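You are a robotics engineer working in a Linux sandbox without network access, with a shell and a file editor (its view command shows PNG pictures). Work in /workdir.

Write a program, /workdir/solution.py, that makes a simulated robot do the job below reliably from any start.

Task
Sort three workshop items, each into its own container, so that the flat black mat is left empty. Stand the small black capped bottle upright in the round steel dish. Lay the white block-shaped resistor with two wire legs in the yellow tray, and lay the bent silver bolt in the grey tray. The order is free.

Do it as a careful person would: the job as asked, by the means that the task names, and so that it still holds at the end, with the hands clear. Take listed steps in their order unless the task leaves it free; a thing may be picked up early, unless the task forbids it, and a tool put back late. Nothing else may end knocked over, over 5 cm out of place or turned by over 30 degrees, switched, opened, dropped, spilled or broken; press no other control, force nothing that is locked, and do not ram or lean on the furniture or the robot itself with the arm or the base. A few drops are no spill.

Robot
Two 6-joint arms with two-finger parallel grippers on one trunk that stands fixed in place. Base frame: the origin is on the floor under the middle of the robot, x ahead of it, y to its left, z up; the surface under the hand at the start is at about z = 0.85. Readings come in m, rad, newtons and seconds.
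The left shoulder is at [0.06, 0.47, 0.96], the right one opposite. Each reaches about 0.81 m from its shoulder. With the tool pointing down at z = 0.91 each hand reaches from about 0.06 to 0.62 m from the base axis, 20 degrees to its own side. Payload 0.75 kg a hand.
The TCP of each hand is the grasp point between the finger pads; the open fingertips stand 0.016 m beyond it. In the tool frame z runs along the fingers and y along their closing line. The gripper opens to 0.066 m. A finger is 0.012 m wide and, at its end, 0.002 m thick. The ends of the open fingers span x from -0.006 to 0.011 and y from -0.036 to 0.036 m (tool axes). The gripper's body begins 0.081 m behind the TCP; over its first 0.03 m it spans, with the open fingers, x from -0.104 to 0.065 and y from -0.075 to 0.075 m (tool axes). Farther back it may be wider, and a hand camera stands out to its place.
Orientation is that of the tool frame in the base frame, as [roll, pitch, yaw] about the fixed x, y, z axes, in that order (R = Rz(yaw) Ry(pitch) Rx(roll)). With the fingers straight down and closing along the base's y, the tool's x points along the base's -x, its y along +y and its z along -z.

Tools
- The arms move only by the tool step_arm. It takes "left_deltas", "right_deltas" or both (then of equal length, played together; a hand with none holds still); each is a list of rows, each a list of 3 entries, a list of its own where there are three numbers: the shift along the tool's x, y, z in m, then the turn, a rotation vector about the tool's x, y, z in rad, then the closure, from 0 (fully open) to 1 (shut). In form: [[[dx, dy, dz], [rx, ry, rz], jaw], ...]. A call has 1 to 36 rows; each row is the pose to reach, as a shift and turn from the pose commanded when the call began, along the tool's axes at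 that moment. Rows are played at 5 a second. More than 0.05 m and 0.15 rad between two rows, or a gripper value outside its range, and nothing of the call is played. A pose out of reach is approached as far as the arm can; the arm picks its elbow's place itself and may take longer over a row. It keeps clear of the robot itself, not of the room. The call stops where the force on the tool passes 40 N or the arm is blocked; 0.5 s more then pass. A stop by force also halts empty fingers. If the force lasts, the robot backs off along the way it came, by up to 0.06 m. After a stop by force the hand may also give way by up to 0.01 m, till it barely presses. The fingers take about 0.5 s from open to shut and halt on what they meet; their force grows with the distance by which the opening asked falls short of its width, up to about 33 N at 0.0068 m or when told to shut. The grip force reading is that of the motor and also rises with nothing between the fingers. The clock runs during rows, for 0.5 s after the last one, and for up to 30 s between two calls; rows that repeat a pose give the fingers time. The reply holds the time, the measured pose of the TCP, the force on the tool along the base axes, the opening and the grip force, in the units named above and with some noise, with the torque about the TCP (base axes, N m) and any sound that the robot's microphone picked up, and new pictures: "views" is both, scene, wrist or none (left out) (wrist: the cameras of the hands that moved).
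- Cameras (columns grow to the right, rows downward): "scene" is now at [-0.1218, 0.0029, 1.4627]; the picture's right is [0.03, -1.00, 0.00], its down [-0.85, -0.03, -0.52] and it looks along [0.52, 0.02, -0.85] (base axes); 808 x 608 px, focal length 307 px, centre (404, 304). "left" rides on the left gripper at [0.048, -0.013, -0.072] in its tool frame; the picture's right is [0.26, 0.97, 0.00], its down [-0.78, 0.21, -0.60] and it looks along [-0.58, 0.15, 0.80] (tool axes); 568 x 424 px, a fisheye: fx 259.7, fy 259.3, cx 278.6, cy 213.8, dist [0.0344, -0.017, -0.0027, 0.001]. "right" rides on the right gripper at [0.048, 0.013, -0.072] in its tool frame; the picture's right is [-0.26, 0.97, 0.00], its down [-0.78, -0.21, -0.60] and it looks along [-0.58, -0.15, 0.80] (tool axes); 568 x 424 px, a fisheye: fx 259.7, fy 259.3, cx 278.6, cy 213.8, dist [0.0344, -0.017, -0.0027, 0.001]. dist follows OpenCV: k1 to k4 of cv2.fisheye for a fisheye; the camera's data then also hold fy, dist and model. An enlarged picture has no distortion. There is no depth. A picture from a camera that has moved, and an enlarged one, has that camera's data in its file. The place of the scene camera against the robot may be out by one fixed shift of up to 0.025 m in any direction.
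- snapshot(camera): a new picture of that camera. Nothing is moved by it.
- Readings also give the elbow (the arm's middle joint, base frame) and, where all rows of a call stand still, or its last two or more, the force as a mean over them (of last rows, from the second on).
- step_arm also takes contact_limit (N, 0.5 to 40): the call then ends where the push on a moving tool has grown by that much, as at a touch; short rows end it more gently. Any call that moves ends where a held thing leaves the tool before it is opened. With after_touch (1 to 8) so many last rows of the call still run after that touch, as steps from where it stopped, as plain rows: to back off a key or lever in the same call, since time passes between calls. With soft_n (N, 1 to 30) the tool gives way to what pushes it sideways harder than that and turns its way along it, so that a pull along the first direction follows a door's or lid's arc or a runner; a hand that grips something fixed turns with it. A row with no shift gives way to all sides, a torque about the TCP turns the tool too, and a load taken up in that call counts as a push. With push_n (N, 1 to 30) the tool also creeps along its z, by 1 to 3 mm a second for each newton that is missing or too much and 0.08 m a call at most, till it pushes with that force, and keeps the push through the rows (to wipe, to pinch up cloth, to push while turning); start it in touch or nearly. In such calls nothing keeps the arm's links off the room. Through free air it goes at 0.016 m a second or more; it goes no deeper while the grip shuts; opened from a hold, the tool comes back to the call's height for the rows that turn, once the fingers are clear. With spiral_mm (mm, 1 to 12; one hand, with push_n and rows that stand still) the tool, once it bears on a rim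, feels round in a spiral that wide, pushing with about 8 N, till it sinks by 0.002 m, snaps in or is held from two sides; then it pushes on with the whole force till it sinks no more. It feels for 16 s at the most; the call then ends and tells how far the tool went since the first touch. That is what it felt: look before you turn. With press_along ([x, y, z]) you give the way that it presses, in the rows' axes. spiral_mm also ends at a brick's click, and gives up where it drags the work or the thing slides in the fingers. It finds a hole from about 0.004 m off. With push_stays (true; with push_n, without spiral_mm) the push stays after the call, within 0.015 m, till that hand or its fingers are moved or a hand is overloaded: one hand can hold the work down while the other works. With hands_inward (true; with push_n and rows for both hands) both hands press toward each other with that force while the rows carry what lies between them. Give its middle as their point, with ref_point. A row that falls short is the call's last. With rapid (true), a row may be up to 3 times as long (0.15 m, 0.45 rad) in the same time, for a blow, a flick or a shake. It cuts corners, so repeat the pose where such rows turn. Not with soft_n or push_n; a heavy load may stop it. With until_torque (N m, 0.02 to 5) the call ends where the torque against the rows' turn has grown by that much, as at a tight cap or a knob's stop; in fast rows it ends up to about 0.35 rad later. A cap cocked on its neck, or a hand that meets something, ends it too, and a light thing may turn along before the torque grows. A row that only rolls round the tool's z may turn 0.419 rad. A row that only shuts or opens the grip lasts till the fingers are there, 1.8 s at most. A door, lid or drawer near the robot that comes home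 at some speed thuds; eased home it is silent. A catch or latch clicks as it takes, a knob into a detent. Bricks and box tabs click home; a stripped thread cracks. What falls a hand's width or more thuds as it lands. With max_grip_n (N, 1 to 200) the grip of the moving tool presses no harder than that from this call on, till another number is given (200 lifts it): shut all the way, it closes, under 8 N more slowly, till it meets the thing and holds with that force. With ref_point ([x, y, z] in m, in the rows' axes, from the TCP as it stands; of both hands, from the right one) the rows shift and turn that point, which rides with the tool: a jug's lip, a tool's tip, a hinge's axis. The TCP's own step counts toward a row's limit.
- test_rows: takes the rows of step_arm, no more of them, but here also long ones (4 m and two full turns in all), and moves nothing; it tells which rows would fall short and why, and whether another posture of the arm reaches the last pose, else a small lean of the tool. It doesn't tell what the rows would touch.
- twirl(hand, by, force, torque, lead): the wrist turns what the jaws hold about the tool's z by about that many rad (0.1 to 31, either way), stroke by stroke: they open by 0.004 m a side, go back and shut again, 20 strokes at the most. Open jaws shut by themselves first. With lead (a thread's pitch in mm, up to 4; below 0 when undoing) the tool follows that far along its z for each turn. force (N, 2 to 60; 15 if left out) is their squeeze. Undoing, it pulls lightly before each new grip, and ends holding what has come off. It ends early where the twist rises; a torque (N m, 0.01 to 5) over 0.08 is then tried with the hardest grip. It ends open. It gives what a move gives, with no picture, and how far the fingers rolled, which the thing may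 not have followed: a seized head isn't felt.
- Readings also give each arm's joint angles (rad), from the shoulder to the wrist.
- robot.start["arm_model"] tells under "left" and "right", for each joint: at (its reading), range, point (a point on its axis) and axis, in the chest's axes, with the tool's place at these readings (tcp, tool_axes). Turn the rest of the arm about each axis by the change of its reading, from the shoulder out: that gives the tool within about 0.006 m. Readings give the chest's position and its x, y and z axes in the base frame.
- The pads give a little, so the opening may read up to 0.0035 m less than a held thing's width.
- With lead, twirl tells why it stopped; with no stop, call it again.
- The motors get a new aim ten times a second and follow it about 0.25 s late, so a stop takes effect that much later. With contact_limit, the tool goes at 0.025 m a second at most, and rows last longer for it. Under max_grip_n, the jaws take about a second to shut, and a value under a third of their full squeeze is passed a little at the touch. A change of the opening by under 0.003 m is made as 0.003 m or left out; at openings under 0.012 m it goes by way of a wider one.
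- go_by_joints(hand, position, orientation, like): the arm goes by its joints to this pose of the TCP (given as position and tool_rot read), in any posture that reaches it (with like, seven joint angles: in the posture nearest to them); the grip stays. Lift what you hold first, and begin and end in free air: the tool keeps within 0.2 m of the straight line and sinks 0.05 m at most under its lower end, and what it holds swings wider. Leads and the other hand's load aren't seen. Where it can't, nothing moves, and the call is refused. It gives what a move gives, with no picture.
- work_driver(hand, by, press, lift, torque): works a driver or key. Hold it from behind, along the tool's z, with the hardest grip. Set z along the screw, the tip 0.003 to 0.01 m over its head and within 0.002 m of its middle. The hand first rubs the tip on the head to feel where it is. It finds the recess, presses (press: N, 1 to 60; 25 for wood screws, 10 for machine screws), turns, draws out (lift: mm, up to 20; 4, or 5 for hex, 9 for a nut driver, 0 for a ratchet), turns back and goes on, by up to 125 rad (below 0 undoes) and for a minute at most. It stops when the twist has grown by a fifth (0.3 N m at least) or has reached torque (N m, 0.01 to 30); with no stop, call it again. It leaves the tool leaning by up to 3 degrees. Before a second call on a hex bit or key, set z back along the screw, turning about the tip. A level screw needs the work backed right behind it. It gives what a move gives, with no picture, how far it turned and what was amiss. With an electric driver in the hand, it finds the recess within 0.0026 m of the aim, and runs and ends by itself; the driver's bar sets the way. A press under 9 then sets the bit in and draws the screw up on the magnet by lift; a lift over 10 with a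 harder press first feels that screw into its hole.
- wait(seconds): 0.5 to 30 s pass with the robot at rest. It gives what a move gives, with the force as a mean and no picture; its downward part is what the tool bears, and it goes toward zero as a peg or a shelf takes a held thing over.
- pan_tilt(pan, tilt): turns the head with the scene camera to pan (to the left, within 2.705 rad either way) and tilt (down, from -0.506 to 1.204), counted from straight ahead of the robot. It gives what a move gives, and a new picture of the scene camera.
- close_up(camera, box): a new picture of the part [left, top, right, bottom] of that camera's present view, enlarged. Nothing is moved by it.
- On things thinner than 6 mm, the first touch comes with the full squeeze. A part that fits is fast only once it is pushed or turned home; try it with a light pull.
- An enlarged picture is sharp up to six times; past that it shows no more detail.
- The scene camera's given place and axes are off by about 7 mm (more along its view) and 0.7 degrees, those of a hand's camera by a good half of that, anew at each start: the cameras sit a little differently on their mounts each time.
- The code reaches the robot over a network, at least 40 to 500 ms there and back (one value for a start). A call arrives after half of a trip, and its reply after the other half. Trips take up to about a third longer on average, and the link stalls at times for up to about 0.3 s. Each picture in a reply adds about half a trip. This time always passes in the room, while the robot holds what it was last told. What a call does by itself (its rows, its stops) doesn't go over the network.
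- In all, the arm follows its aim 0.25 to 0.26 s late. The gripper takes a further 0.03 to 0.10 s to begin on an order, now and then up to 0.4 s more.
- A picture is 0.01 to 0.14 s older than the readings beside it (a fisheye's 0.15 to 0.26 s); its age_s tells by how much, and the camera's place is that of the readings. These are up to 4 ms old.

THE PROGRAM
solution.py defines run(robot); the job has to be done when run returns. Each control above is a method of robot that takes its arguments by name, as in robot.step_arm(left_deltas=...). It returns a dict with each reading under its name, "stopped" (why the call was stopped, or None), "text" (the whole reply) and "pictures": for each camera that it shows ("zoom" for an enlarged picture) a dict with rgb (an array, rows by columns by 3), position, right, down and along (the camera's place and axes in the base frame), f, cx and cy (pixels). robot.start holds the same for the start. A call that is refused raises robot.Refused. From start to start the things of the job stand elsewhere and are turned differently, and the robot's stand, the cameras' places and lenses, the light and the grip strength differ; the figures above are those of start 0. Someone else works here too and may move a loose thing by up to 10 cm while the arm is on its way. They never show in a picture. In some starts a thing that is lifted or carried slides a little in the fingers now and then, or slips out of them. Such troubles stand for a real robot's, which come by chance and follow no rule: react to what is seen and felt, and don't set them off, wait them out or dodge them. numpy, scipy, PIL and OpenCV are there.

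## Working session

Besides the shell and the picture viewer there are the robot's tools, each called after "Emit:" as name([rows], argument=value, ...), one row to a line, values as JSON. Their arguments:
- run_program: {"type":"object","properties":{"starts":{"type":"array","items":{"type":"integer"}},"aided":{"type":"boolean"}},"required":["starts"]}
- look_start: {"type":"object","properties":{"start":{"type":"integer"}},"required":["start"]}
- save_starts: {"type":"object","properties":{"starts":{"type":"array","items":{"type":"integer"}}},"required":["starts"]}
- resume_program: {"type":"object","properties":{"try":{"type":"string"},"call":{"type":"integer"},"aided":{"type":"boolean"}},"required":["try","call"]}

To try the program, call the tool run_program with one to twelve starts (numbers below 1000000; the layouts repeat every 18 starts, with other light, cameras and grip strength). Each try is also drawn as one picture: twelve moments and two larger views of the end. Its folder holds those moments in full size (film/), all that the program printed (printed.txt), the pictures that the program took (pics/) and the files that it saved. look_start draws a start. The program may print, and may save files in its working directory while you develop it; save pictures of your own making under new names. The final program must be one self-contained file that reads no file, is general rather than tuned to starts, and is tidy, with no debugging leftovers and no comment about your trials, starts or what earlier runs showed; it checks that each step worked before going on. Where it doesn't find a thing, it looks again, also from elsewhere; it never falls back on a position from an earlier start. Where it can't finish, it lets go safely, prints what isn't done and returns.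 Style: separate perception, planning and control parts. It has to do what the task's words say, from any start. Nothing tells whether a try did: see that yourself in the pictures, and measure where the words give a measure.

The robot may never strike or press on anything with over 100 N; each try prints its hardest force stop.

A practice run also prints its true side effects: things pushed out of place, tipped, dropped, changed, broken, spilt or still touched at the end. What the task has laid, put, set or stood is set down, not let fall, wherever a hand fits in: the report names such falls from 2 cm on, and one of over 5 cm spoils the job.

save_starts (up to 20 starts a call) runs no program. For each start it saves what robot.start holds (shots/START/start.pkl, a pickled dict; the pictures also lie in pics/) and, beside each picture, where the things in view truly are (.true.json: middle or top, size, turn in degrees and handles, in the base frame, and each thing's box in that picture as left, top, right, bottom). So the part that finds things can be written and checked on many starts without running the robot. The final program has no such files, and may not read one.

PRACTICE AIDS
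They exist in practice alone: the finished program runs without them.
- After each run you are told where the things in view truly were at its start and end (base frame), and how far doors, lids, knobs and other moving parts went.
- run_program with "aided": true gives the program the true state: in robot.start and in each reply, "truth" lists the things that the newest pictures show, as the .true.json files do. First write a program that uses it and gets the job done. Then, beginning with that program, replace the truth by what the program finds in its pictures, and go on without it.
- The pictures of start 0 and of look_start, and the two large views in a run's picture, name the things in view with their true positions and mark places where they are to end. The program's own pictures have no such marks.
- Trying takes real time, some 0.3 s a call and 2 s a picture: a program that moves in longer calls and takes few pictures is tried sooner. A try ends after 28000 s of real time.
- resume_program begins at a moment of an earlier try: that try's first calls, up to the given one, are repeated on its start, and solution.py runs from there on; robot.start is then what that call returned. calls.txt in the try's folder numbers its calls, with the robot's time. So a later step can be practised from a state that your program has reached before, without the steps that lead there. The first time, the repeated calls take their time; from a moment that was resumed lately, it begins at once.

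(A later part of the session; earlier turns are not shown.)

```bash
cd /workdir; ls; wc -l src/*.py; cat build.sh; ls runs
```

```text
build.sh
dev
pics
runs
shots
solution.py
src
start0
tab.py
   99 src/p0_head.py
  158 src/p1_cam.py
  241 src/p2_shape.py
  121 src/p3_calib.py
   95 src/p4_map.py
  144 src/p5_scene.py
  186 src/p6_plan.py
  157 src/p7_ctl.py
  140 src/p8_task.py
 1341 total
#!/bin/bash
cd /workdir; cat src/p*.py > solution.py; [ "$1" = dev ] && cat dev/rec.py >> solution.py; python -c "import ast;ast.parse(open('solution.py').read())"; wc -l solution.py
002_start0
003_start1
003_start4
004_start20
004_start21
004_start26
004_start27
004_start30
004_start33
004_start35
005_start37
006_start36
006_start38
006_start39
006_start40
```

```bash
cd /workdir; cat src/p0_head.py src/p1_cam.py src/p2_shape.py
```

```text
"""Clear the black mat: bottle into the steel dish, resistor into the yellow tray, bolt into the grey tray.

Perception  The head camera maps the bench from above and finds things by their outlines. Each hand
            picture is matched to the wood grain of that map, which tells where the fingers truly are.
Planning    Chooses the hand, the grasp and the way of setting down within the arms' reach.
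Control     Moves the arms, making up for the friction of their joints.
Task        Pick, carry, set down and check, with a fresh look before every step.

Lengths are in metres, angles in radians. Unless said otherwise, places are in the frame of the map.
"""
import copy
import itertools
from dataclasses import dataclass, replace

import cv2
import numpy as np
from scipy.optimize import least_squares
from scipy.spatial import ConvexHull
from scipy.spatial.transform import Rotation

BENCH_Z = 0.85
UP = np.array([0.0, 0.0, 1.0])
TOOL_DOWN = np.diag([-1.0, 1.0, -1.0])
FULL_OPENING = 0.066
FINGERTIP = np.array([0.0037, 0.0, 0.016])


class Trouble(Exception):
    """A step did not work; the job goes on from a fresh look at the bench."""


def turn(vector):
    return Rotation.from_rotvec(vector).as_matrix()


def turn_vector(matrix):
    return Rotation.from_matrix(matrix).as_rotvec()


def yawed(angle):
    return turn(angle * UP)


def pitched(angle):
    return turn([0.0, angle, 0.0])


def wrap(angle, period=2 * np.pi):
    return (angle + period / 2) % period - period / 2


def ramp(values, zero, one):
    return np.clip((values - zero) / (one - zero), 0, 1).astype(np.float32)


def length(vector):
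    return float(np.linalg.norm(vector))


@dataclass
class Pose:
    """A frame: its origin p and its axes as the columns of R."""
    p: np.ndarray
    R: np.ndarray

    @staticmethod
    def flat(x, y, z, yaw=0.0):
        return Pose(np.array([x, y, z], float), yawed(yaw))

    @property
    def yaw(self):
        return float(np.arctan2(self.R[1, 0], self.R[0, 0]))

    def __matmul__(self, other):
        return Pose(self.p + self.R @ other.p, self.R @ other.R)

    def inverse(self):
        return Pose(-self.R.T @ self.p, self.R.T)

    def apply(self, points):
        return np.asarray(points) @ self.R.T + self.p

    def shifted(self, shift):
        return Pose(self.p + shift, self.R)

    def raised(self, height):
        return self.shifted(height * UP)

    def nudged(self, step):
        """Shifted by step[:3] and turned about its own origin by step[3:], both in outer axes."""
        return Pose(self.p + step[:3], turn(step[3:]) @ self.R)

    def distance(self, other):
        return length(other.p - self.p)

    def angle(self, other):
        return length(turn_vector(other.R @ self.R.T))


# ---------------------------------------------------------------------------------------------------
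# Perception: cameras and colours
# ---------------------------------------------------------------------------------------------------

FISHEYE_FIELD = 1.08


class Grid:
    """A square-pixel raster on a level plane; rows run along x, columns along y."""

    def __init__(self, centre, half, pitch, z):
        self.count = 2 * np.ceil(np.broadcast_to(half, 2) / pitch).astype(int) + 1
        self.origin = np.asarray(centre[:2], float) - (self.count // 2) * pitch
        self.pitch, self.z = pitch, z

    def points(self):
        rows, columns = np.indices(self.count)
        return self.to_world(np.stack([columns, rows], -1))

    def to_world(self, pixels):
        xy = self.origin + np.asarray(pixels)[..., ::-1] * self.pitch
        return np.concatenate([xy, np.full_like(xy[..., :1], self.z)], -1)

    def to_pixels(self, points):
        return ((np.asarray(points)[..., :2] - self.origin) / self.pitch)[..., ::-1]


class View:
    """A picture with its camera model (pinhole or fisheye) and a mask of the pixels that show the room."""

    def __init__(self, picture):
        self.rgb = picture["rgb"]
        axes = np.array([picture["right"], picture["down"], picture["along"]]).T
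        self.pose = Pose(np.array(picture["position"], float), Rotation.from_matrix(axes).as_matrix())
        self.focal = np.array([picture["f"], picture.get("fy", picture["f"])], float)
        self.centre = np.array([picture["cx"], picture["cy"]], float)
        self.fisheye = picture.get("dist")
        self.clear = np.ones(self.rgb.shape[:2], np.uint8)
        if self.fisheye is not None:
            off_axis = np.linalg.norm((np.indices(self.clear.shape[::-1]).T - self.centre) / self.focal, axis=-1)
            self.clear[off_axis > FISHEYE_FIELD] = 0

    def at(self, pose):
        other = copy.copy(self)
        other.pose = pose
        return other

    def covered_by(self, parts, margin=0):
        """The mask of the pixels that the convex parts hide, widened by so many pixels."""
        mask = np.zeros_like(self.clear)
        for part in parts:
            pixels = np.clip(self.project(part), -4000, 4000)
            cv2.fillConvexPoly(mask, cv2.convexHull(np.rint(pixels).astype(np.int32)), 1)
        return grow(mask, margin) if margin else mask

    def without(self, parts, margin=2):
        other = copy.copy(self)
        other.clear = self.clear & ~self.covered_by(parts, margin)
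        return other

    def project(self, points):
        local = (np.asarray(points) - self.pose.p) @ self.pose.R
        if self.fisheye is None:
            return local[..., :2] / np.maximum(local[..., 2:], 1e-6) * self.focal + self.centre
        off_axis = np.maximum(np.linalg.norm(local[..., :2], axis=-1, keepdims=True), 1e-9)
        angle = np.minimum(np.arctan2(off_axis, local[..., 2:]), 1.6)
        stretch = np.polyval([*self.fisheye[::-1], 1.0], angle * angle)
        return local[..., :2] / off_axis * angle * stretch * self.focal + self.centre

    def sample(self, image, points):
        """The values of an image of this view's size at the pixels that show a raster of points."""
        return cv2.remap(image, self.project(points).astype(np.float32), None, cv2.INTER_LINEAR).astype(np.float32)

    def onto_plane(self, points, z):
        """Where the points appear on the level plane at height z, seen from this camera."""
        rays = np.asarray(points) - self.pose.p
        return self.pose.p + rays * ((z - self.pose.p[2]) / np.minimum(rays[..., 2:], -1e-3))

    def from_above(self, grid):
        """The picture laid onto the grid, and the mask of what it shows there."""
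        points = grid.points()
        pixels = self.project(points).astype(np.float32)
        middle = points[len(points) // 2, points.shape[1] // 2]
        blur = 0.4 * grid.pitch * self.focal[0] / length(middle - self.pose.p)
        source = cv2.GaussianBlur(self.rgb, (0, 0), blur) if blur > 0.6 else self.rgb
        return (cv2.remap(source, pixels, None, cv2.INTER_LINEAR).astype(np.float32),
                cv2.remap(self.clear, pixels, None, cv2.INTER_NEAREST).astype(np.float32))


def stitch(views):
    """One wide view out of equally enlarged parts of the same camera's picture."""
    whole = copy.copy(views[0])
    whole.centre = np.max([view.centre for view in views], axis=0)
    size = np.max([whole.centre - view.centre + view.rgb.shape[1::-1] for view in views], axis=0).astype(int)
    total, weight = np.zeros((size[1], size[0], 3), np.float32), np.zeros((size[1], size[0]), np.float32)
    for view in views:
        scale = whole.focal / view.focal
        warp = np.c_[np.diag(scale), whole.centre - scale * view.centre]
        inward = cv2.distanceTransform(np.pad(view.clear, 1), cv2.DIST_L1, 3)[1:-1, 1:-1] - 0.99
        share = cv2.warpAffine(inward, warp, tuple(size)) ** 2
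        total += share[..., None] * cv2.warpAffine(view.rgb, warp, tuple(size), flags=cv2.INTER_CUBIC,
                                                   borderMode=cv2.BORDER_REPLICATE)
        weight += share
    whole.rgb = np.rint(total / np.maximum(weight, 1e-9)[..., None]).astype(np.uint8)
    whole.clear = (weight > 0).astype(np.uint8)
    return whole


def disc(radius):
    size = 2 * max(1, round(radius)) + 1
    return cv2.getStructuringElement(cv2.MORPH_ELLIPSE, (size, size))


def grow(mask, pixels):
    return cv2.dilate(mask, disc(pixels))


def warmth(rgb):
    return (rgb[..., 0] - rgb[..., 2]) / (rgb.max(-1) + 12)


def hue(rgb):
    """0 for red, 1 for yellow."""
    return (rgb[..., 1] - rgb[..., 2]) / np.maximum(rgb[..., 0] - rgb[..., 2], 8)


def neutral(rgb):
    return ramp((rgb.max(-1) - rgb.min(-1)) / (rgb.max(-1) + 12), 0.33, 0.2)


def dark_neutral(rgb):
    return np.maximum(neutral(rgb) * ramp(rgb[..., 1], 175, 145), ramp(rgb.max(-1), 60, 35))


def light_neutral(rgb):
    return neutral(rgb) * (0.7 * ramp(rgb[..., 1], 15, 35) + 0.3 * ramp(rgb[..., 1], 90, 140))


def yellow(rgb):
    return ramp(hue(rgb), 0.52, 0.64) * ramp(warmth(rgb), 0.2, 0.33)


def wood(rgb):
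    return (warmth(rgb) > 0.25) & (hue(rgb) < 0.62) & (rgb[..., 0] > 70)


def pallor(rgb):
    return rgb.min(-1) / 255


def white(rgb):
    return ramp(rgb.min(-1), 70, 230)


def black(rgb):
    return ramp(np.log(rgb.max(-1) + 1), np.log(130), np.log(30))


# ---------------------------------------------------------------------------------------------------
# Perception: the things of the job
# ---------------------------------------------------------------------------------------------------

def block(size_x, size_y, bottom, top, corner=0.0):
    """Corner points of an upright block whose upright edges are rounded."""
    angles = np.linspace(0, 2 * np.pi, 24, endpoint=False) + np.pi / 24
    round_ = np.c_[np.cos(angles), np.sin(angles)]
    ring = np.sign(round_) * (np.array([size_x, size_y]) / 2 - corner) + corner * round_
    return np.vstack([np.c_[ring, np.full(len(ring), z)] for z in (bottom, top)])


def rod(start, end, radius):
    """Points on the two rims of a round rod."""
    start, end = np.array(start, float), np.array(end, float)
    across = np.linalg.svd([end - start])[2][1:]
    angles = np.linspace(0, 2 * np.pi, 20, endpoint=False)
    ring = radius * np.c_[np.cos(angles), np.sin(angles)] @ across
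    return np.vstack([start + ring, end + ring])


def cylinder(radius, bottom, top):
    return block(2 * radius, 2 * radius, bottom, top, radius)


def filled(part, steps=5):
    """The part's points, and more along the lines from its first half to its second."""
    return np.linspace(*np.split(part, 2), steps).reshape(-1, 3)


@dataclass(eq=False)
class Shape:
    """A thing at rest, as convex parts in a frame whose origin lies on its support."""
    parts: list
    colour: object         # picture -> 0..1, high on the thing and low around it
    period: float          # turn after which it looks the same; 0 for a round thing
    border: float          # width of the surroundings that it is compared with
    sure: float            # score from which a match counts
    slim: float = 0.0      # patches of its colour that are wider than this are background
    glints: bool = False   # it is told by how much its colour varies from point to point
    faces: list = None     # the parts that show its colour, if not all do
    blanks: tuple = ()     # parts in front that lack the colour
    sites: tuple = ()      # places for the fingertips, which close along a site's y
    righted: Pose = None   # its frame as it is to be set down, if it has fallen over

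    @property
    def height(self):
        return max(part[:, 2].max() for part in self.parts)

    @property
    def radius(self):
        return max(np.linalg.norm(part[:, :2], axis=1).max() for part in self.parts)


@dataclass
class Sighting:
    shape: Shape
    pose: Pose
    score: float

    @property
    def parts(self):
        return [self.pose.apply(part) for part in self.shape.parts]

    @property
    def certainty(self):
        return self.score / self.shape.sure


@dataclass(eq=False)
class Holder:
    """The mat or a container: things rest on its floor, a block whose top is the floor's surface."""
    name: str
    shape: Shape
    floor: np.ndarray
    mouth: np.ndarray = None   # the inner edge of its rim

    @property
    def floor_z(self):
        return BENCH_Z + self.floor[:, 2].max()


@dataclass(eq=False)
class Item:
    """A thing to be sorted; its first shape is the one in which it stands or lies at the start."""
    name: str
    shapes: tuple
    home: Holder
    width: float           # between the fingers
    opening: float         # of the fingers as they come down around it


MAT_SIZE, MAT_EDGE_ROUNDING = np.array([0.14, 0.118, 0.009]), 0.0005
MAT_BLOCK = block(*MAT_SIZE[:2], 0, MAT_SIZE[2])
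MAT = Holder("black mat", Shape([MAT_BLOCK], dark_neutral, np.pi, 0.012, 0.35), MAT_BLOCK)

TRAY_BLOCK = block(0.1, 0.07, 0, 0.02, 0.005)
TRAY_FLOOR, TRAY_MOUTH = (block(0.094, 0.064, z, z, 0.003) for z in (0.002, 0.02))
YELLOW_TRAY = Holder("yellow tray", Shape([TRAY_BLOCK], yellow, np.pi, 0.008, 0.4), TRAY_FLOOR, TRAY_MOUTH)
GREY_TRAY = Holder("grey tray", Shape([TRAY_BLOCK], light_neutral, np.pi, 0.008, 0.5), TRAY_FLOOR, TRAY_MOUTH)
DISH = Holder("steel dish", Shape([cylinder(0.074, 0, 0.042)], light_neutral, 0, 0.01, 0.45,
                                  faces=[cylinder(0.074, 0.04, 0.042)]),
              cylinder(0.056, 0.014, 0.014), cylinder(0.069, 0.042, 0.042))
CONTAINERS = (DISH, YELLOW_TRAY, GREY_TRAY)


def bottle_shapes():
    radius, height, neck = 0.018, 0.059, 0.043
    body = np.vstack([cylinder(radius, 0, 0.035), cylinder(0.013, 0, neck)])
    cap = cylinder(0.0137, neck, height)
    standing = Shape([body, cap], black, 0, 0.005, 0.25, slim=0.06, blanks=(cylinder(0.0137, height, height),),
                     sites=tuple(Pose.flat(0, 0, 0.016, yaw) for yaw in np.arange(0, np.pi, np.pi / 12)))
    righted = Pose(np.array([-0.024, 0, radius]), pitched(np.pi / 2))
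    lying = Shape([righted.apply(body), righted.apply(cap)], black, 2 * np.pi, 0.005, 0.25, slim=0.06,
                  sites=(Pose.flat(0, 0, 0.008),), righted=righted)
    return standing, lying


def resistor_shapes():
    legs = rod((-0.0325, 0, 0.002), (0.0325, 0, 0.002), 0.0006)
    return (Shape([block(0.023, 0.009, 0, 0.009), legs], white, np.pi, 0.004, 0.25, slim=0.02,
                  faces=[block(0.023, 0.009, 0.007, 0.009), legs], sites=(Pose.flat(0, 0, 0),)),)


def bolt_shapes():
    """The bolt lying on either side."""
    radius, shapes = 0.0038, []
    for side in (1, -1):
        plain, bend, thread = np.array([[-0.0335, -0.013, radius], [0.003, 0.014, radius],
                                        [0.0325, -0.013, radius]]) * [side, 1, 1]
        legs = [(end - bend) / length(end - bend) for end in (plain, thread)]
        sites = tuple(Pose.flat(*(bend + 0.018 * leg)[:2], 0, np.arctan2(leg[1], leg[0])) for leg in legs)
        shapes.append(Shape([rod(bend, plain, radius), rod(bend, thread, radius)], pallor, 2 * np.pi, 0.005, 0.3,
                            glints=True, sites=sites, faces=[rod(bend, end, radius + 0.001) for end in (plain, thread)]))
    return tuple(shapes)


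BOTTLE = Item("bottle", bottle_shapes(), DISH, 0.036, 0.062)
BOLT = Item("bolt", bolt_shapes(), GREY_TRAY, 0.0075, 0.024)
RESISTOR = Item("resistor", resistor_shapes(), YELLOW_TRAY, 0.009, 0.026)
ITEMS = (BOTTLE, BOLT, RESISTOR)


def finger_parts(opening):
    """The two fingers in the tool frame; each is given by its section at three heights."""
    sections = ((0.016, (-0.0015, 0.009), (0.0, 0.0022)), (-0.012, (-0.0115, 0.0145), (0.0024, 0.014)),
                (-0.07, (-0.036, 0.027), (0.005, 0.044)))
    corners = np.array([list(itertools.product(xs, ys, [z])) for z, xs, ys in sections])
    finger = np.vstack([np.linspace(a, b, 8).reshape(-1, 3) for a, b in itertools.pairwise(corners)])
    return [(finger + [0, opening / 2, 0]) * [1, side, 1] for side in (-1, 1)]


GRIPPER_BODY = np.array(list(itertools.product(np.linspace(-0.104, 0.075, 8), np.linspace(-0.075, 0.075, 7),
                                               (-0.081, -0.111))))


def gripper_points(opening):
    return np.vstack([*finger_parts(opening), GRIPPER_BODY])


# ---------------------------------------------------------------------------------------------------
# Perception: finding things by their outlines
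# ---------------------------------------------------------------------------------------------------

def silhouette(view, shape, pose, grid):
    """The thing's coloured faces as this view would show them when laid onto the grid, from 0 to 1."""
    fine = 3
    mask = np.zeros(grid.count * fine, np.uint8)
    for parts, value in ((shape.faces or shape.parts, 255), (shape.blanks, 0)):
        for part in parts:
            pixels = (grid.to_pixels(view.onto_plane(pose.apply(part), grid.z)) + 0.5) * fine - 0.5
            cv2.fillConvexPoly(mask, cv2.convexHull(np.rint(pixels * 16).astype(np.int32)), value, shift=4)
    return cv2.resize(mask, tuple(grid.count[::-1]), interpolation=cv2.INTER_AREA).astype(np.float32) / 255


def peak_offset(before, middle, after):
    """Where a parabola through three neighbouring values has its top, from the middle one."""
    return np.clip(0.5 * (after - before) / np.maximum(2 * middle - before - after, 1e-9), -0.5, 0.5)


def match_outline(view, shape, centre, half, yaws, pitch):
    """The best places for the shape within half of the centre: its colour inside less its colour around it."""
    z = centre[2] + shape.height / 2
    corners = np.vstack([view.onto_plane(Pose.flat(*centre, yaw).apply(np.vstack(shape.parts)), z) for yaw in yaws])
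    stencil = Grid(centre, np.minimum(np.abs(corners - centre)[:, :2].max(0), 0.15) + shape.border, pitch, z)
    search = Grid(centre, half, pitch, centre[2])
    rgb, clear = view.from_above(Grid(centre, (search.count // 2 + stencil.count // 2 - 0.5) * pitch, pitch, z))
    colour = shape.colour(rgb) * clear
    if shape.slim:
        colour = cv2.morphologyEx(colour, cv2.MORPH_TOPHAT, disc(shape.slim / 2 / pitch))
    if shape.glints:
        clear = cv2.erode(clear, disc(0.0022 / pitch))
        smooth = cv2.GaussianBlur(colour, (0, 0), 0.0004 / pitch)
        colour = ramp(cv2.morphologyEx(smooth, cv2.MORPH_GRADIENT, disc(0.0017 / pitch)), 0.09, 0.27) * clear

    def mean_under(mask):
        seen = cv2.matchTemplate(clear, mask, cv2.TM_CCORR) / mask.sum()
        return cv2.matchTemplate(colour, mask, cv2.TM_CCORR) / mask.sum() / np.maximum(seen, 0.3), seen

    scores = []
    for yaw in yaws:
        inside = silhouette(view, shape, Pose.flat(*centre, yaw), stencil)
        around = grow(inside, shape.border / pitch) - inside
        (within, seen), (without, seen_around) = mean_under(inside), mean_under(around)
        scores.append((within - without) * ramp(np.minimum(seen, seen_around), 0.2, 0.5))
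    scores = np.array(scores)
    padded = np.pad(scores, 1, mode="reflect" if min(scores.shape) > 1 else "edge")
    while scores.max() > 0:
        index = np.array(np.unravel_index(scores.argmax(), scores.shape))
        exact = index + [peak_offset(*(padded[tuple(index + 1 + k * axis)] for k in (-1, 0, 1)))
                         for axis in np.eye(3, dtype=int)]
        yaw = np.interp(exact[0], np.arange(len(yaws)), yaws)
        yield Sighting(shape, Pose.flat(*search.to_world(exact[:0:-1]), yaw), float(scores.max()))
        apart = np.linalg.norm(search.points() - search.to_world(index[:0:-1]), axis=-1)
        scores[:, apart < 0.7 * shape.radius] = 0


def sharpen(view, sighting):
    """The same thing, placed as exactly as the view allows."""
    shape = sighting.shape
    pitch = np.clip(shape.radius / 70, 0.0005, 0.001)
    for half, step in ((0.012, 0.06), (0.004, 0.02)):
        yaws = sighting.pose.yaw + step * np.arange(-3, 4) if shape.period else [0.0]
        sighting = next(match_outline(view, shape, sighting.pose.p, half, yaws, pitch), replace(sighting, score=0.0))
    return sighting


def candidates(view, shape, centre, half, count=3):
    """The best sightings of the shape, resting at the centre's height and within half of it."""
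    yaws = np.arange(0, shape.period, 0.13) if shape.period else [0.0]
    rough = match_outline(view, shape, np.asarray(centre, float), half, yaws,
                          np.clip(shape.radius / 24, 0.0012, 0.004))
    return [sharpen(view, sighting) for sighting in itertools.islice(rough, count)]


def surest(sightings):
    """The best of the sightings, or None if it isn't good enough."""
    best = max(sightings, key=lambda sighting: sighting.certainty, default=None)
    return best if best and best.certainty >= 1 else None
```

```bash
cd /workdir; cat src/p3_calib.py src/p4_map.py src/p5_scene.py
```

```text
# ---------------------------------------------------------------------------------------------------
# Perception: where the cameras truly are
# ---------------------------------------------------------------------------------------------------

def refit(view, points, pixels, directions, prior, spread):
    """Moves the camera till the points meet their pixels, each along its direction (scaled by 1 / noise).

    spread is how far the camera may lie from the prior pose: a shift and a turn. Returns the moved view
    and the points' misses in units of their noise.
    """
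    unit = np.repeat(spread, 3)

    def misses(step):
        return np.sum((view.at(prior.nudged(step * unit)).project(points) - pixels) * directions, axis=1)

    def cost(step):
        miss = misses(step)
        return np.r_[np.sign(miss) * 2 * np.sqrt(np.log1p(miss ** 2 / 4)), step]

    start = np.r_[view.pose.p - prior.p, turn_vector(view.pose.R @ prior.R.T)] / unit
    step = least_squares(cost, start + 1e-3, diff_step=1e-3, max_nfev=40).x
    return view.at(prior.nudged(step * unit)), np.abs(misses(step))


def find_edges(view, edges, reach):
    """Points along straight edges, the pixels where the picture brightens most across them, and the normals.

    An edge is its two ends and a point on its dark side.
    """
    found = []
    red = cv2.GaussianBlur(view.rgb[..., 0].astype(np.float32), (0, 0), 0.7)
    across, along = np.arange(-reach, reach + 0.5, 0.5), np.arange(-2, 3)
    for start, end, dark in edges:
        points = start + np.linspace(0.08, 0.92, 20)[:, None] * (end - start)
        pixels = view.project(points)
        tangent = view.project(points + 0.01 * (end - start)) - pixels
        tangent /= np.linalg.norm(tangent, axis=1, keepdims=True)
        normal = tangent[:, ::-1] * [1, -1]
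        normal *= np.sign(np.sum((pixels - view.project(dark)) * normal))
        probes = (pixels[:, None, None] + across[:, None, None] * normal[:, None, None]
                  + along[:, None] * tangent[:, None, None])
        profile = cv2.remap(red, probes.reshape(len(points), -1, 2).astype(np.float32), None, cv2.INTER_LINEAR,
                            borderMode=cv2.BORDER_REPLICATE).reshape(probes.shape[:3]).mean(2)
        rise = np.gradient(profile, axis=1)
        darkness = ramp(np.maximum.accumulate(profile, axis=1), 255, 60)
        rows, best = np.arange(len(points)), (rise * darkness)[:, 1:-1].argmax(1) + 1
        best = np.clip(best + np.array([rise[rows, np.clip(best + k, 0, len(across) - 1)]
                                        for k in range(-2, 3)]).argmax(0) - 2, 1, len(across) - 2)
        offset = across[best] + 0.5 * peak_offset(*(rise[rows, best + k] for k in (-1, 0, 1)))
        clear = rise[rows, best] > 2.5
        found.append((points[clear], (pixels + offset[:, None] * normal)[clear], normal[clear]))
    return [np.vstack(column) for column in zip(*found)]


def fit_to_edges(view, edges, spread, reach):
    """The view with its camera moved so that known edges fall into place, and the share of them that do."""
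    prior = view.pose
    for search, noise in ((reach, reach / 4), (reach / 2, 1.0), (3, 0.4)):
        points, pixels, normals = find_edges(view, edges, search)
        view, misses = refit(view, points, pixels, normals / noise, prior, spread)
    return view, np.sum(misses < 2.5) / (20 * len(edges))


def true_head_view(view, mat):
    """Corrects the head camera's height and tilt by the known size of the mat."""
    edges, half = [], MAT_SIZE / 2 - [MAT_EDGE_ROUNDING, 0, 0]
    for outward in np.array([[1, 0, 0], [0, 1, 0], [-1, 0, 0], [0, -1, 0]]):
        middle, along = outward * half, np.cross(UP, outward) * half
        if (view.pose.p - mat.apply(middle)) @ mat.R @ outward < 0:
            middle = middle + MAT_SIZE * UP
        edges.append(mat.apply([middle - along, middle + along, middle - 0.02 * outward]))
    fitted, share = fit_to_edges(view, edges, (0.03, 0.025), 14)
    if share < 0.5:
        return view
    twist = yawed(turn_vector(view.pose.R @ fitted.pose.R.T)[2])
    return view.at(Pose(np.r_[view.pose.p[:2], fitted.pose.p[2]], twist @ fitted.pose.R))


def finger_edges(opening):
    """The straight edges near the two fingertips, in the tool frame."""
    edges = []
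    for side in (-1, 1):
        front, back, back_root, outer, outer_root = (np.array(
            [[8.64, -0.11, 16], [-1.21, -0.11, 16], [-11.13, 2.62, -12], [8.64, 1.86, 16], [12.68, 10.61, -4]]
        ) / 1000 + [0, opening / 2, 0]) * [1, side, 1]
        dark = (front + back + back_root + outer_root) / 4
        edges += [(front, back, dark), (back, back_root, dark), (outer, outer_root, dark)]
    return edges


def fit_mount(view, opening):
    """Where a hand camera sits on its tool, from a view of the fingers placed in the tool frame; or None."""
    edges = finger_edges(opening)
    points = np.vstack([np.linspace(start, end, 10)[1:-1] for start, end, _ in edges])
    normals = []
    for start, end, dark in map(view.project, map(np.array, edges)):
        normal = (end - start)[::-1] * [1, -1] / length(end - start)
        normals += [normal * np.sign((start - dark) @ normal)] * 8
    shifts = np.array(list(itertools.product(np.linspace(-0.009, 0.009, 19), repeat=3)))
    pixels = view.project(points - shifts[:, None])
    darkness = ramp(cv2.GaussianBlur(view.rgb.max(2).astype(np.float32), (0, 0), 1.5), 150, 70)
    inner, outer = (cv2.remap(darkness, (pixels + step * np.array(normals)).astype(np.float32), None,
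                              cv2.INTER_LINEAR, borderMode=cv2.BORDER_REPLICATE) for step in (-4, 4))
    rough = view.at(view.pose.shifted(shifts[(inner - outer).mean(1).argmax()]))
    fitted, share = fit_to_edges(rough, edges, (0.004, 0.006), 10)
    return fitted.pose if share > 0.65 else None


def without_gripper(view, opening):
    """A hand camera's view, placed in the tool frame, less the fingers and the corners that they come from."""
    other = copy.copy(view)
    other.clear = view.clear.copy()
    rows, columns = view.clear.shape
    for finger, column in zip(finger_parts(opening), (0, columns)):
        pixels = np.vstack([view.project(finger[finger[:, 2] > -0.062]), [column, rows]])
        outline = cv2.convexHull(np.rint(pixels).astype(np.int32))
        cv2.fillConvexPoly(other.clear, outline, 0)
        cv2.polylines(other.clear, [outline], True, 0, 5)
    return other


def grain(view, grid):
    """The wood's pattern on the grid with even contrast, zero off the wood, and the mask of the wood."""
    rgb, clear = view.from_above(grid)
    mask = cv2.erode(cv2.morphologyEx(wood(rgb).astype(np.float32), cv2.MORPH_CLOSE, np.ones((3, 3))) * clear,
                     np.ones((5, 5)))

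    def smooth(values, sigma):
        return (cv2.GaussianBlur(values * mask, (0, 0), sigma)
                / np.maximum(cv2.GaussianBlur(mask, (0, 0), sigma), 1e-3))

    shade = np.log(rgb[..., 0] + 2 * rgb[..., 1] + 30)
    detail = smooth(shade, 0.9) - smooth(shade, 4)
    return mask * detail / np.sqrt(smooth(detail ** 2, 8) + 1e-4), mask


class BenchMap:
    """The bench top as the head camera sees it; places other views by their wood grain."""

    def __init__(self, view):
        self.view = view

    def _correlations(self, view, pitch, reach):
        """Patches of wood: their places as the view has them, and how well they match the map when shifted."""
        half, shifts = 16, round(reach / pitch)
        foot = view.pose.p + 0.04 * view.pose.R[:, 2]
        span = np.clip(1.8 * (view.pose.p[2] - BENCH_Z), 0.2, 0.32)
        grid = Grid(foot, span, pitch, BENCH_Z)
        seen, mask = grain(view, grid)
        known, known_mask = grain(self.view, Grid(foot, (grid.count // 2 + shifts - 0.5) * pitch, pitch, BENCH_Z))
        places, scores = [], []
        for row, column in itertools.product(*(range(half, count - half, 20) for count in grid.count)):
            patch = np.s_[row - half:row + half + 1, column - half:column + half + 1]
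            window = np.s_[row - half:row + half + 1 + 2 * shifts, column - half:column + half + 1 + 2 * shifts]
            if mask[patch].mean() > 0.6 and known_mask[window].mean() > 0.4:
                places.append(grid.to_world((column, row)))
                scores.append(cv2.matchTemplate(known[window], seen[patch], cv2.TM_CCORR)
                              / (np.sum(seen[patch] ** 2) + 0.2 * seen[patch].size))
        return np.array(places), np.array(scores)

    def _search(self, view, spread):
        """Among poses that fit the best matches of a few patches, the one that suits all patches best."""
        pitch, reach = 0.0018, 0.045
        places, scores = self._correlations(view, pitch, reach)
        if len(places) < 8:
            return view
        count, middle, unit = len(places), scores.shape[1] // 2, np.repeat(spread, 3)
        rays = (places - view.pose.p) @ view.pose.R
        slopes = np.stack([view.at(moved := view.pose.nudged(1e-3 * step)).onto_plane(moved.apply(rays), BENCH_Z)
                           - places for step in np.diag(unit)], -1)[:, :2] / (1e-3 * pitch)
        peaks = np.array(np.unravel_index(scores.reshape(count, -1).argmax(1), scores.shape[1:])).T - middle
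        chance = np.maximum(scores.max((1, 2)), 0.01) ** 3
        chosen = np.random.default_rng(0).choice(count, (4000, 3), p=chance / chance.sum())
        system, wanted = slopes[chosen].reshape(-1, 6, 6), peaks[chosen].reshape(-1, 6, 1)
        steps = np.linalg.solve(system.transpose(0, 2, 1) @ system + np.eye(6),
                                system.transpose(0, 2, 1) @ wanted)[..., 0]
        cells = np.rint(np.einsum("pij,hj->ihp", slopes, steps)).astype(int) + middle + 1
        tolerant = np.pad([grow(score, 1) for score in scores], ((0, 0), (1, 1), (1, 1)))
        support = tolerant[(np.arange(count), *np.clip(cells, 0, 2 * middle + 2))].sum(1)
        return view.at(view.pose.nudged(steps[np.argmax(support - 0.1 * np.sum(steps ** 2, 1))] * unit))

    def _polish(self, view, prior, spread, pitch, reach):
        """Fits the pose to the patches' best matches; also counts the patches that agree with it."""
        points, pixels, directions = [], [], []
        for place, score in zip(*self._correlations(view, pitch, reach)):
            row, column = np.unravel_index(score.argmax(), score.shape)
            if score.max() < 0.3 or min(row, column) == 0 or max(row, column) == len(score) - 1:
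                continue
            near = score[row - 1:row + 2, column - 1:column + 2]
            mixed = (near[2, 2] + near[0, 0] - near[0, 2] - near[2, 0]) / 4
            bends, axes = np.linalg.eigh(-np.array([[np.diff(near[:, 1], 2)[0], mixed],
                                                    [mixed, np.diff(near[1], 2)[0]]]))
            if bends[0] < 0.004:
                continue
            slope = np.array([near[2, 1] - near[0, 1], near[1, 2] - near[1, 0]]) / 2
            shift = np.array([row, column]) - len(score) // 2 + np.clip(axes @ (slope @ axes / bends), -1, 1)
            pixel = view.project(place)
            to_cells = np.linalg.inv((view.project(place + pitch * np.eye(3)[:2]) - pixel).T)
            for bend, axis in zip(bends, axes.T):
                points.append(place + np.r_[shift * pitch, 0])
                pixels.append(pixel)
                directions.append(axis @ to_cells * min(3.0, 8 * np.sqrt(bend)))
        if len(points) < 12:
            return view, 0
        view, misses = refit(view, np.array(points), np.array(pixels), np.array(directions), prior, spread)
        return view, int(np.sum(misses.reshape(-1, 2).max(1) < 2))

    def place(self, view, spread):
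        """The view with its camera where it truly is, or None; spread tells how far off it may be."""
        prior = view.pose
        view = self._search(view, spread)
        for pitch, reach in ((0.0016, 0.008), (0.0011, 0.004)):
            view, agreeing = self._polish(view, prior, spread, pitch, reach)
        return view if agreeing >= 15 else None


# ---------------------------------------------------------------------------------------------------
# Perception: what lies where
# ---------------------------------------------------------------------------------------------------

WORK_CENTRE, WORK_HALF = np.array([0.39, 0.02, BENCH_Z]), np.array([0.24, 0.54])


def inside(part, points):
    """How far the points lie inside the convex part's outline as seen from above; below 0 outside."""
    walls = ConvexHull(part[:, :2]).equations
    return -(np.atleast_2d(points)[:, :2] @ walls[:, :2].T + walls[:, 2]).max(1)


def follow(view, sighting):
    """The thing found again near its last known place, or None."""
    again = sharpen(view, sighting)
    return again if again.certainty >= 1 else None


class Scene:
    """The mat, the containers and the items, as the head camera last saw them."""

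    def __init__(self, view):
        self.first = self.view = view
        self.seen = {}
        self.update(view)

    def update(self, view):
        self.view = view
        for holder in (MAT, *CONTAINERS):
            self.seen[holder] = self._find_holder(holder)
        found = []
        for item in ITEMS:
            others = [part for other in found for part in other.parts]
            self.seen[item] = self._find_item(item, self.without_walls(view, item).without(others, 4))
            found += filter(None, [self.seen[item]])

    def without_walls(self, view, item):
        """The view less the walls of the containers that are deeper than the item is tall."""
        other = copy.copy(view)
        for holder in CONTAINERS:
            seen = self.seen[holder]
            if seen and holder.shape.height > item.shapes[0].height:
                floor = view.covered_by([self.floor(holder)]) & view.covered_by([seen.pose.apply(holder.mouth)])
                other.clear = other.clear & ~grow(view.covered_by(seen.parts) & ~floor, 2)
        return other

    def _find_holder(self, holder):
        last = self.seen.get(holder)
        again = last and follow(self.view, last)
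        if again and again.score > 0.85 * last.score:
            return again
        return surest(candidates(self.view, holder.shape, WORK_CENTRE, WORK_HALF))

    def _find_item(self, item, view):
        """Looks on the mat, in the containers and on the bench; off the mat only what is new counts."""
        sightings = []
        for holder in (MAT, item.home, None, *(other for other in CONTAINERS if other is not item.home)):
            if holder is None:
                centre, half = WORK_CENTRE, WORK_HALF
            elif self.seen[holder]:
                centre, half = np.r_[self.seen[holder].pose.p[:2], holder.floor_z], holder.shape.radius
            else:
                continue
            for shape in item.shapes:
                sightings += [sighting for sighting in candidates(view, shape, centre, half)
                              if self.holder_at(sighting.pose.p) is holder and (holder is MAT or self._is_new(sighting))]
            if holder is item.home and surest(sightings) and surest(sightings).certainty > 1.6:
                break
        return surest(sightings)

    def _is_new(self, sighting):
        mask = self.view.covered_by(sighting.parts) > 0
        change = np.abs(self.view.rgb[mask].astype(float) - self.first.rgb[mask]).max(1)
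        return mask.any() and np.mean(change > 25) > 0.3

    def floor(self, holder):
        return self.seen[holder].pose.apply(holder.floor)

    def holder_at(self, point):
        """The container or mat under the point; None on the bare bench."""
        for holder in (*CONTAINERS, MAT):
            if self.seen[holder] and inside(self.floor(holder), point) > 0:
                return holder
        return None

    def is_bench(self, points):
        """Whether the head camera sees wood at most of the points."""
        return wood(self.view.sample(self.view.rgb, points[None])).mean() > 0.8

    def is_home(self, item):
        sighting = self.seen[item]
        return bool(sighting and self.holder_at(sighting.pose.p) is item.home and not sighting.shape.righted
                    and inside(self.floor(item.home), np.vstack(sighting.parts)).min() > -0.003)

    def parts_except(self, item):
        return [part for other in ITEMS if other is not item and self.seen[other] for part in self.seen[other].parts]


class Terrain:
    """The heights of all that stands on the bench besides one item, for keeping clear of it."""

    def __init__(self, scene, item):
        self.grid = Grid(WORK_CENTRE, WORK_HALF + 0.1, 0.002, BENCH_Z)
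        self.known = np.full(self.grid.count, BENCH_Z, np.float32)
        for holder in (MAT, *CONTAINERS):
            if scene.seen[holder]:
                self._fill(*scene.seen[holder].parts)
                self._fill(scene.floor(holder))
        for part in scene.parts_except(item):
            self._fill(part)
        heights = self.known + self._clutter(scene)
        self.exact = heights
        self.wary = np.mean([heights, *(grow(heights, cells) for cells in (1, 2, 3, 4))], axis=0)
        self.wide = grow(heights, 7)

    def _fill(self, part):
        outline = cv2.convexHull(np.rint(self.grid.to_pixels(part) * 16).astype(np.int32))
        cv2.fillConvexPoly(self.known, outline, float(part[:, 2].max()), shift=4)

    def _clutter(self, scene):
        """How tall anything unknown may be at each place, by what it hides from the head camera."""
        view = scene.view
        holders, items = ([part for thing in things if scene.seen[thing] for part in scene.seen[thing].parts]
                          for things in ((MAT, *CONTAINERS), ITEMS))
        rgb = cv2.GaussianBlur(view.rgb, (0, 0), 1).astype(np.float32)
        strange = ~wood(rgb) & (view.covered_by(holders, 4) == 0) & (view.clear > 0)
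        if scene.seen[YELLOW_TRAY]:
            strange |= (yellow(rgb) < 0.5) & (view.covered_by([scene.floor(YELLOW_TRAY)]) > 0)
        strange = (strange & (view.covered_by(items, 4) == 0)).astype(np.float32)
        points, step = self.grid.points(), 0.002
        points[..., 2] = self.known
        solid, height = np.ones(self.grid.count, bool), np.zeros(self.grid.count, np.float32)
        for rise in np.arange(step, 0.06, step):
            solid &= view.sample(strange, points + rise * UP) > 0.5
            height += step * solid
        return height

    def gap(self, heights, points):
        """How far the lowest of the points stays above the given heights."""
        cells = np.clip(np.rint(self.grid.to_pixels(points))[:, ::-1].astype(int), 0, self.grid.count - 1)
        return float(np.min(points[:, 2] - heights[tuple(cells.T)]))
```

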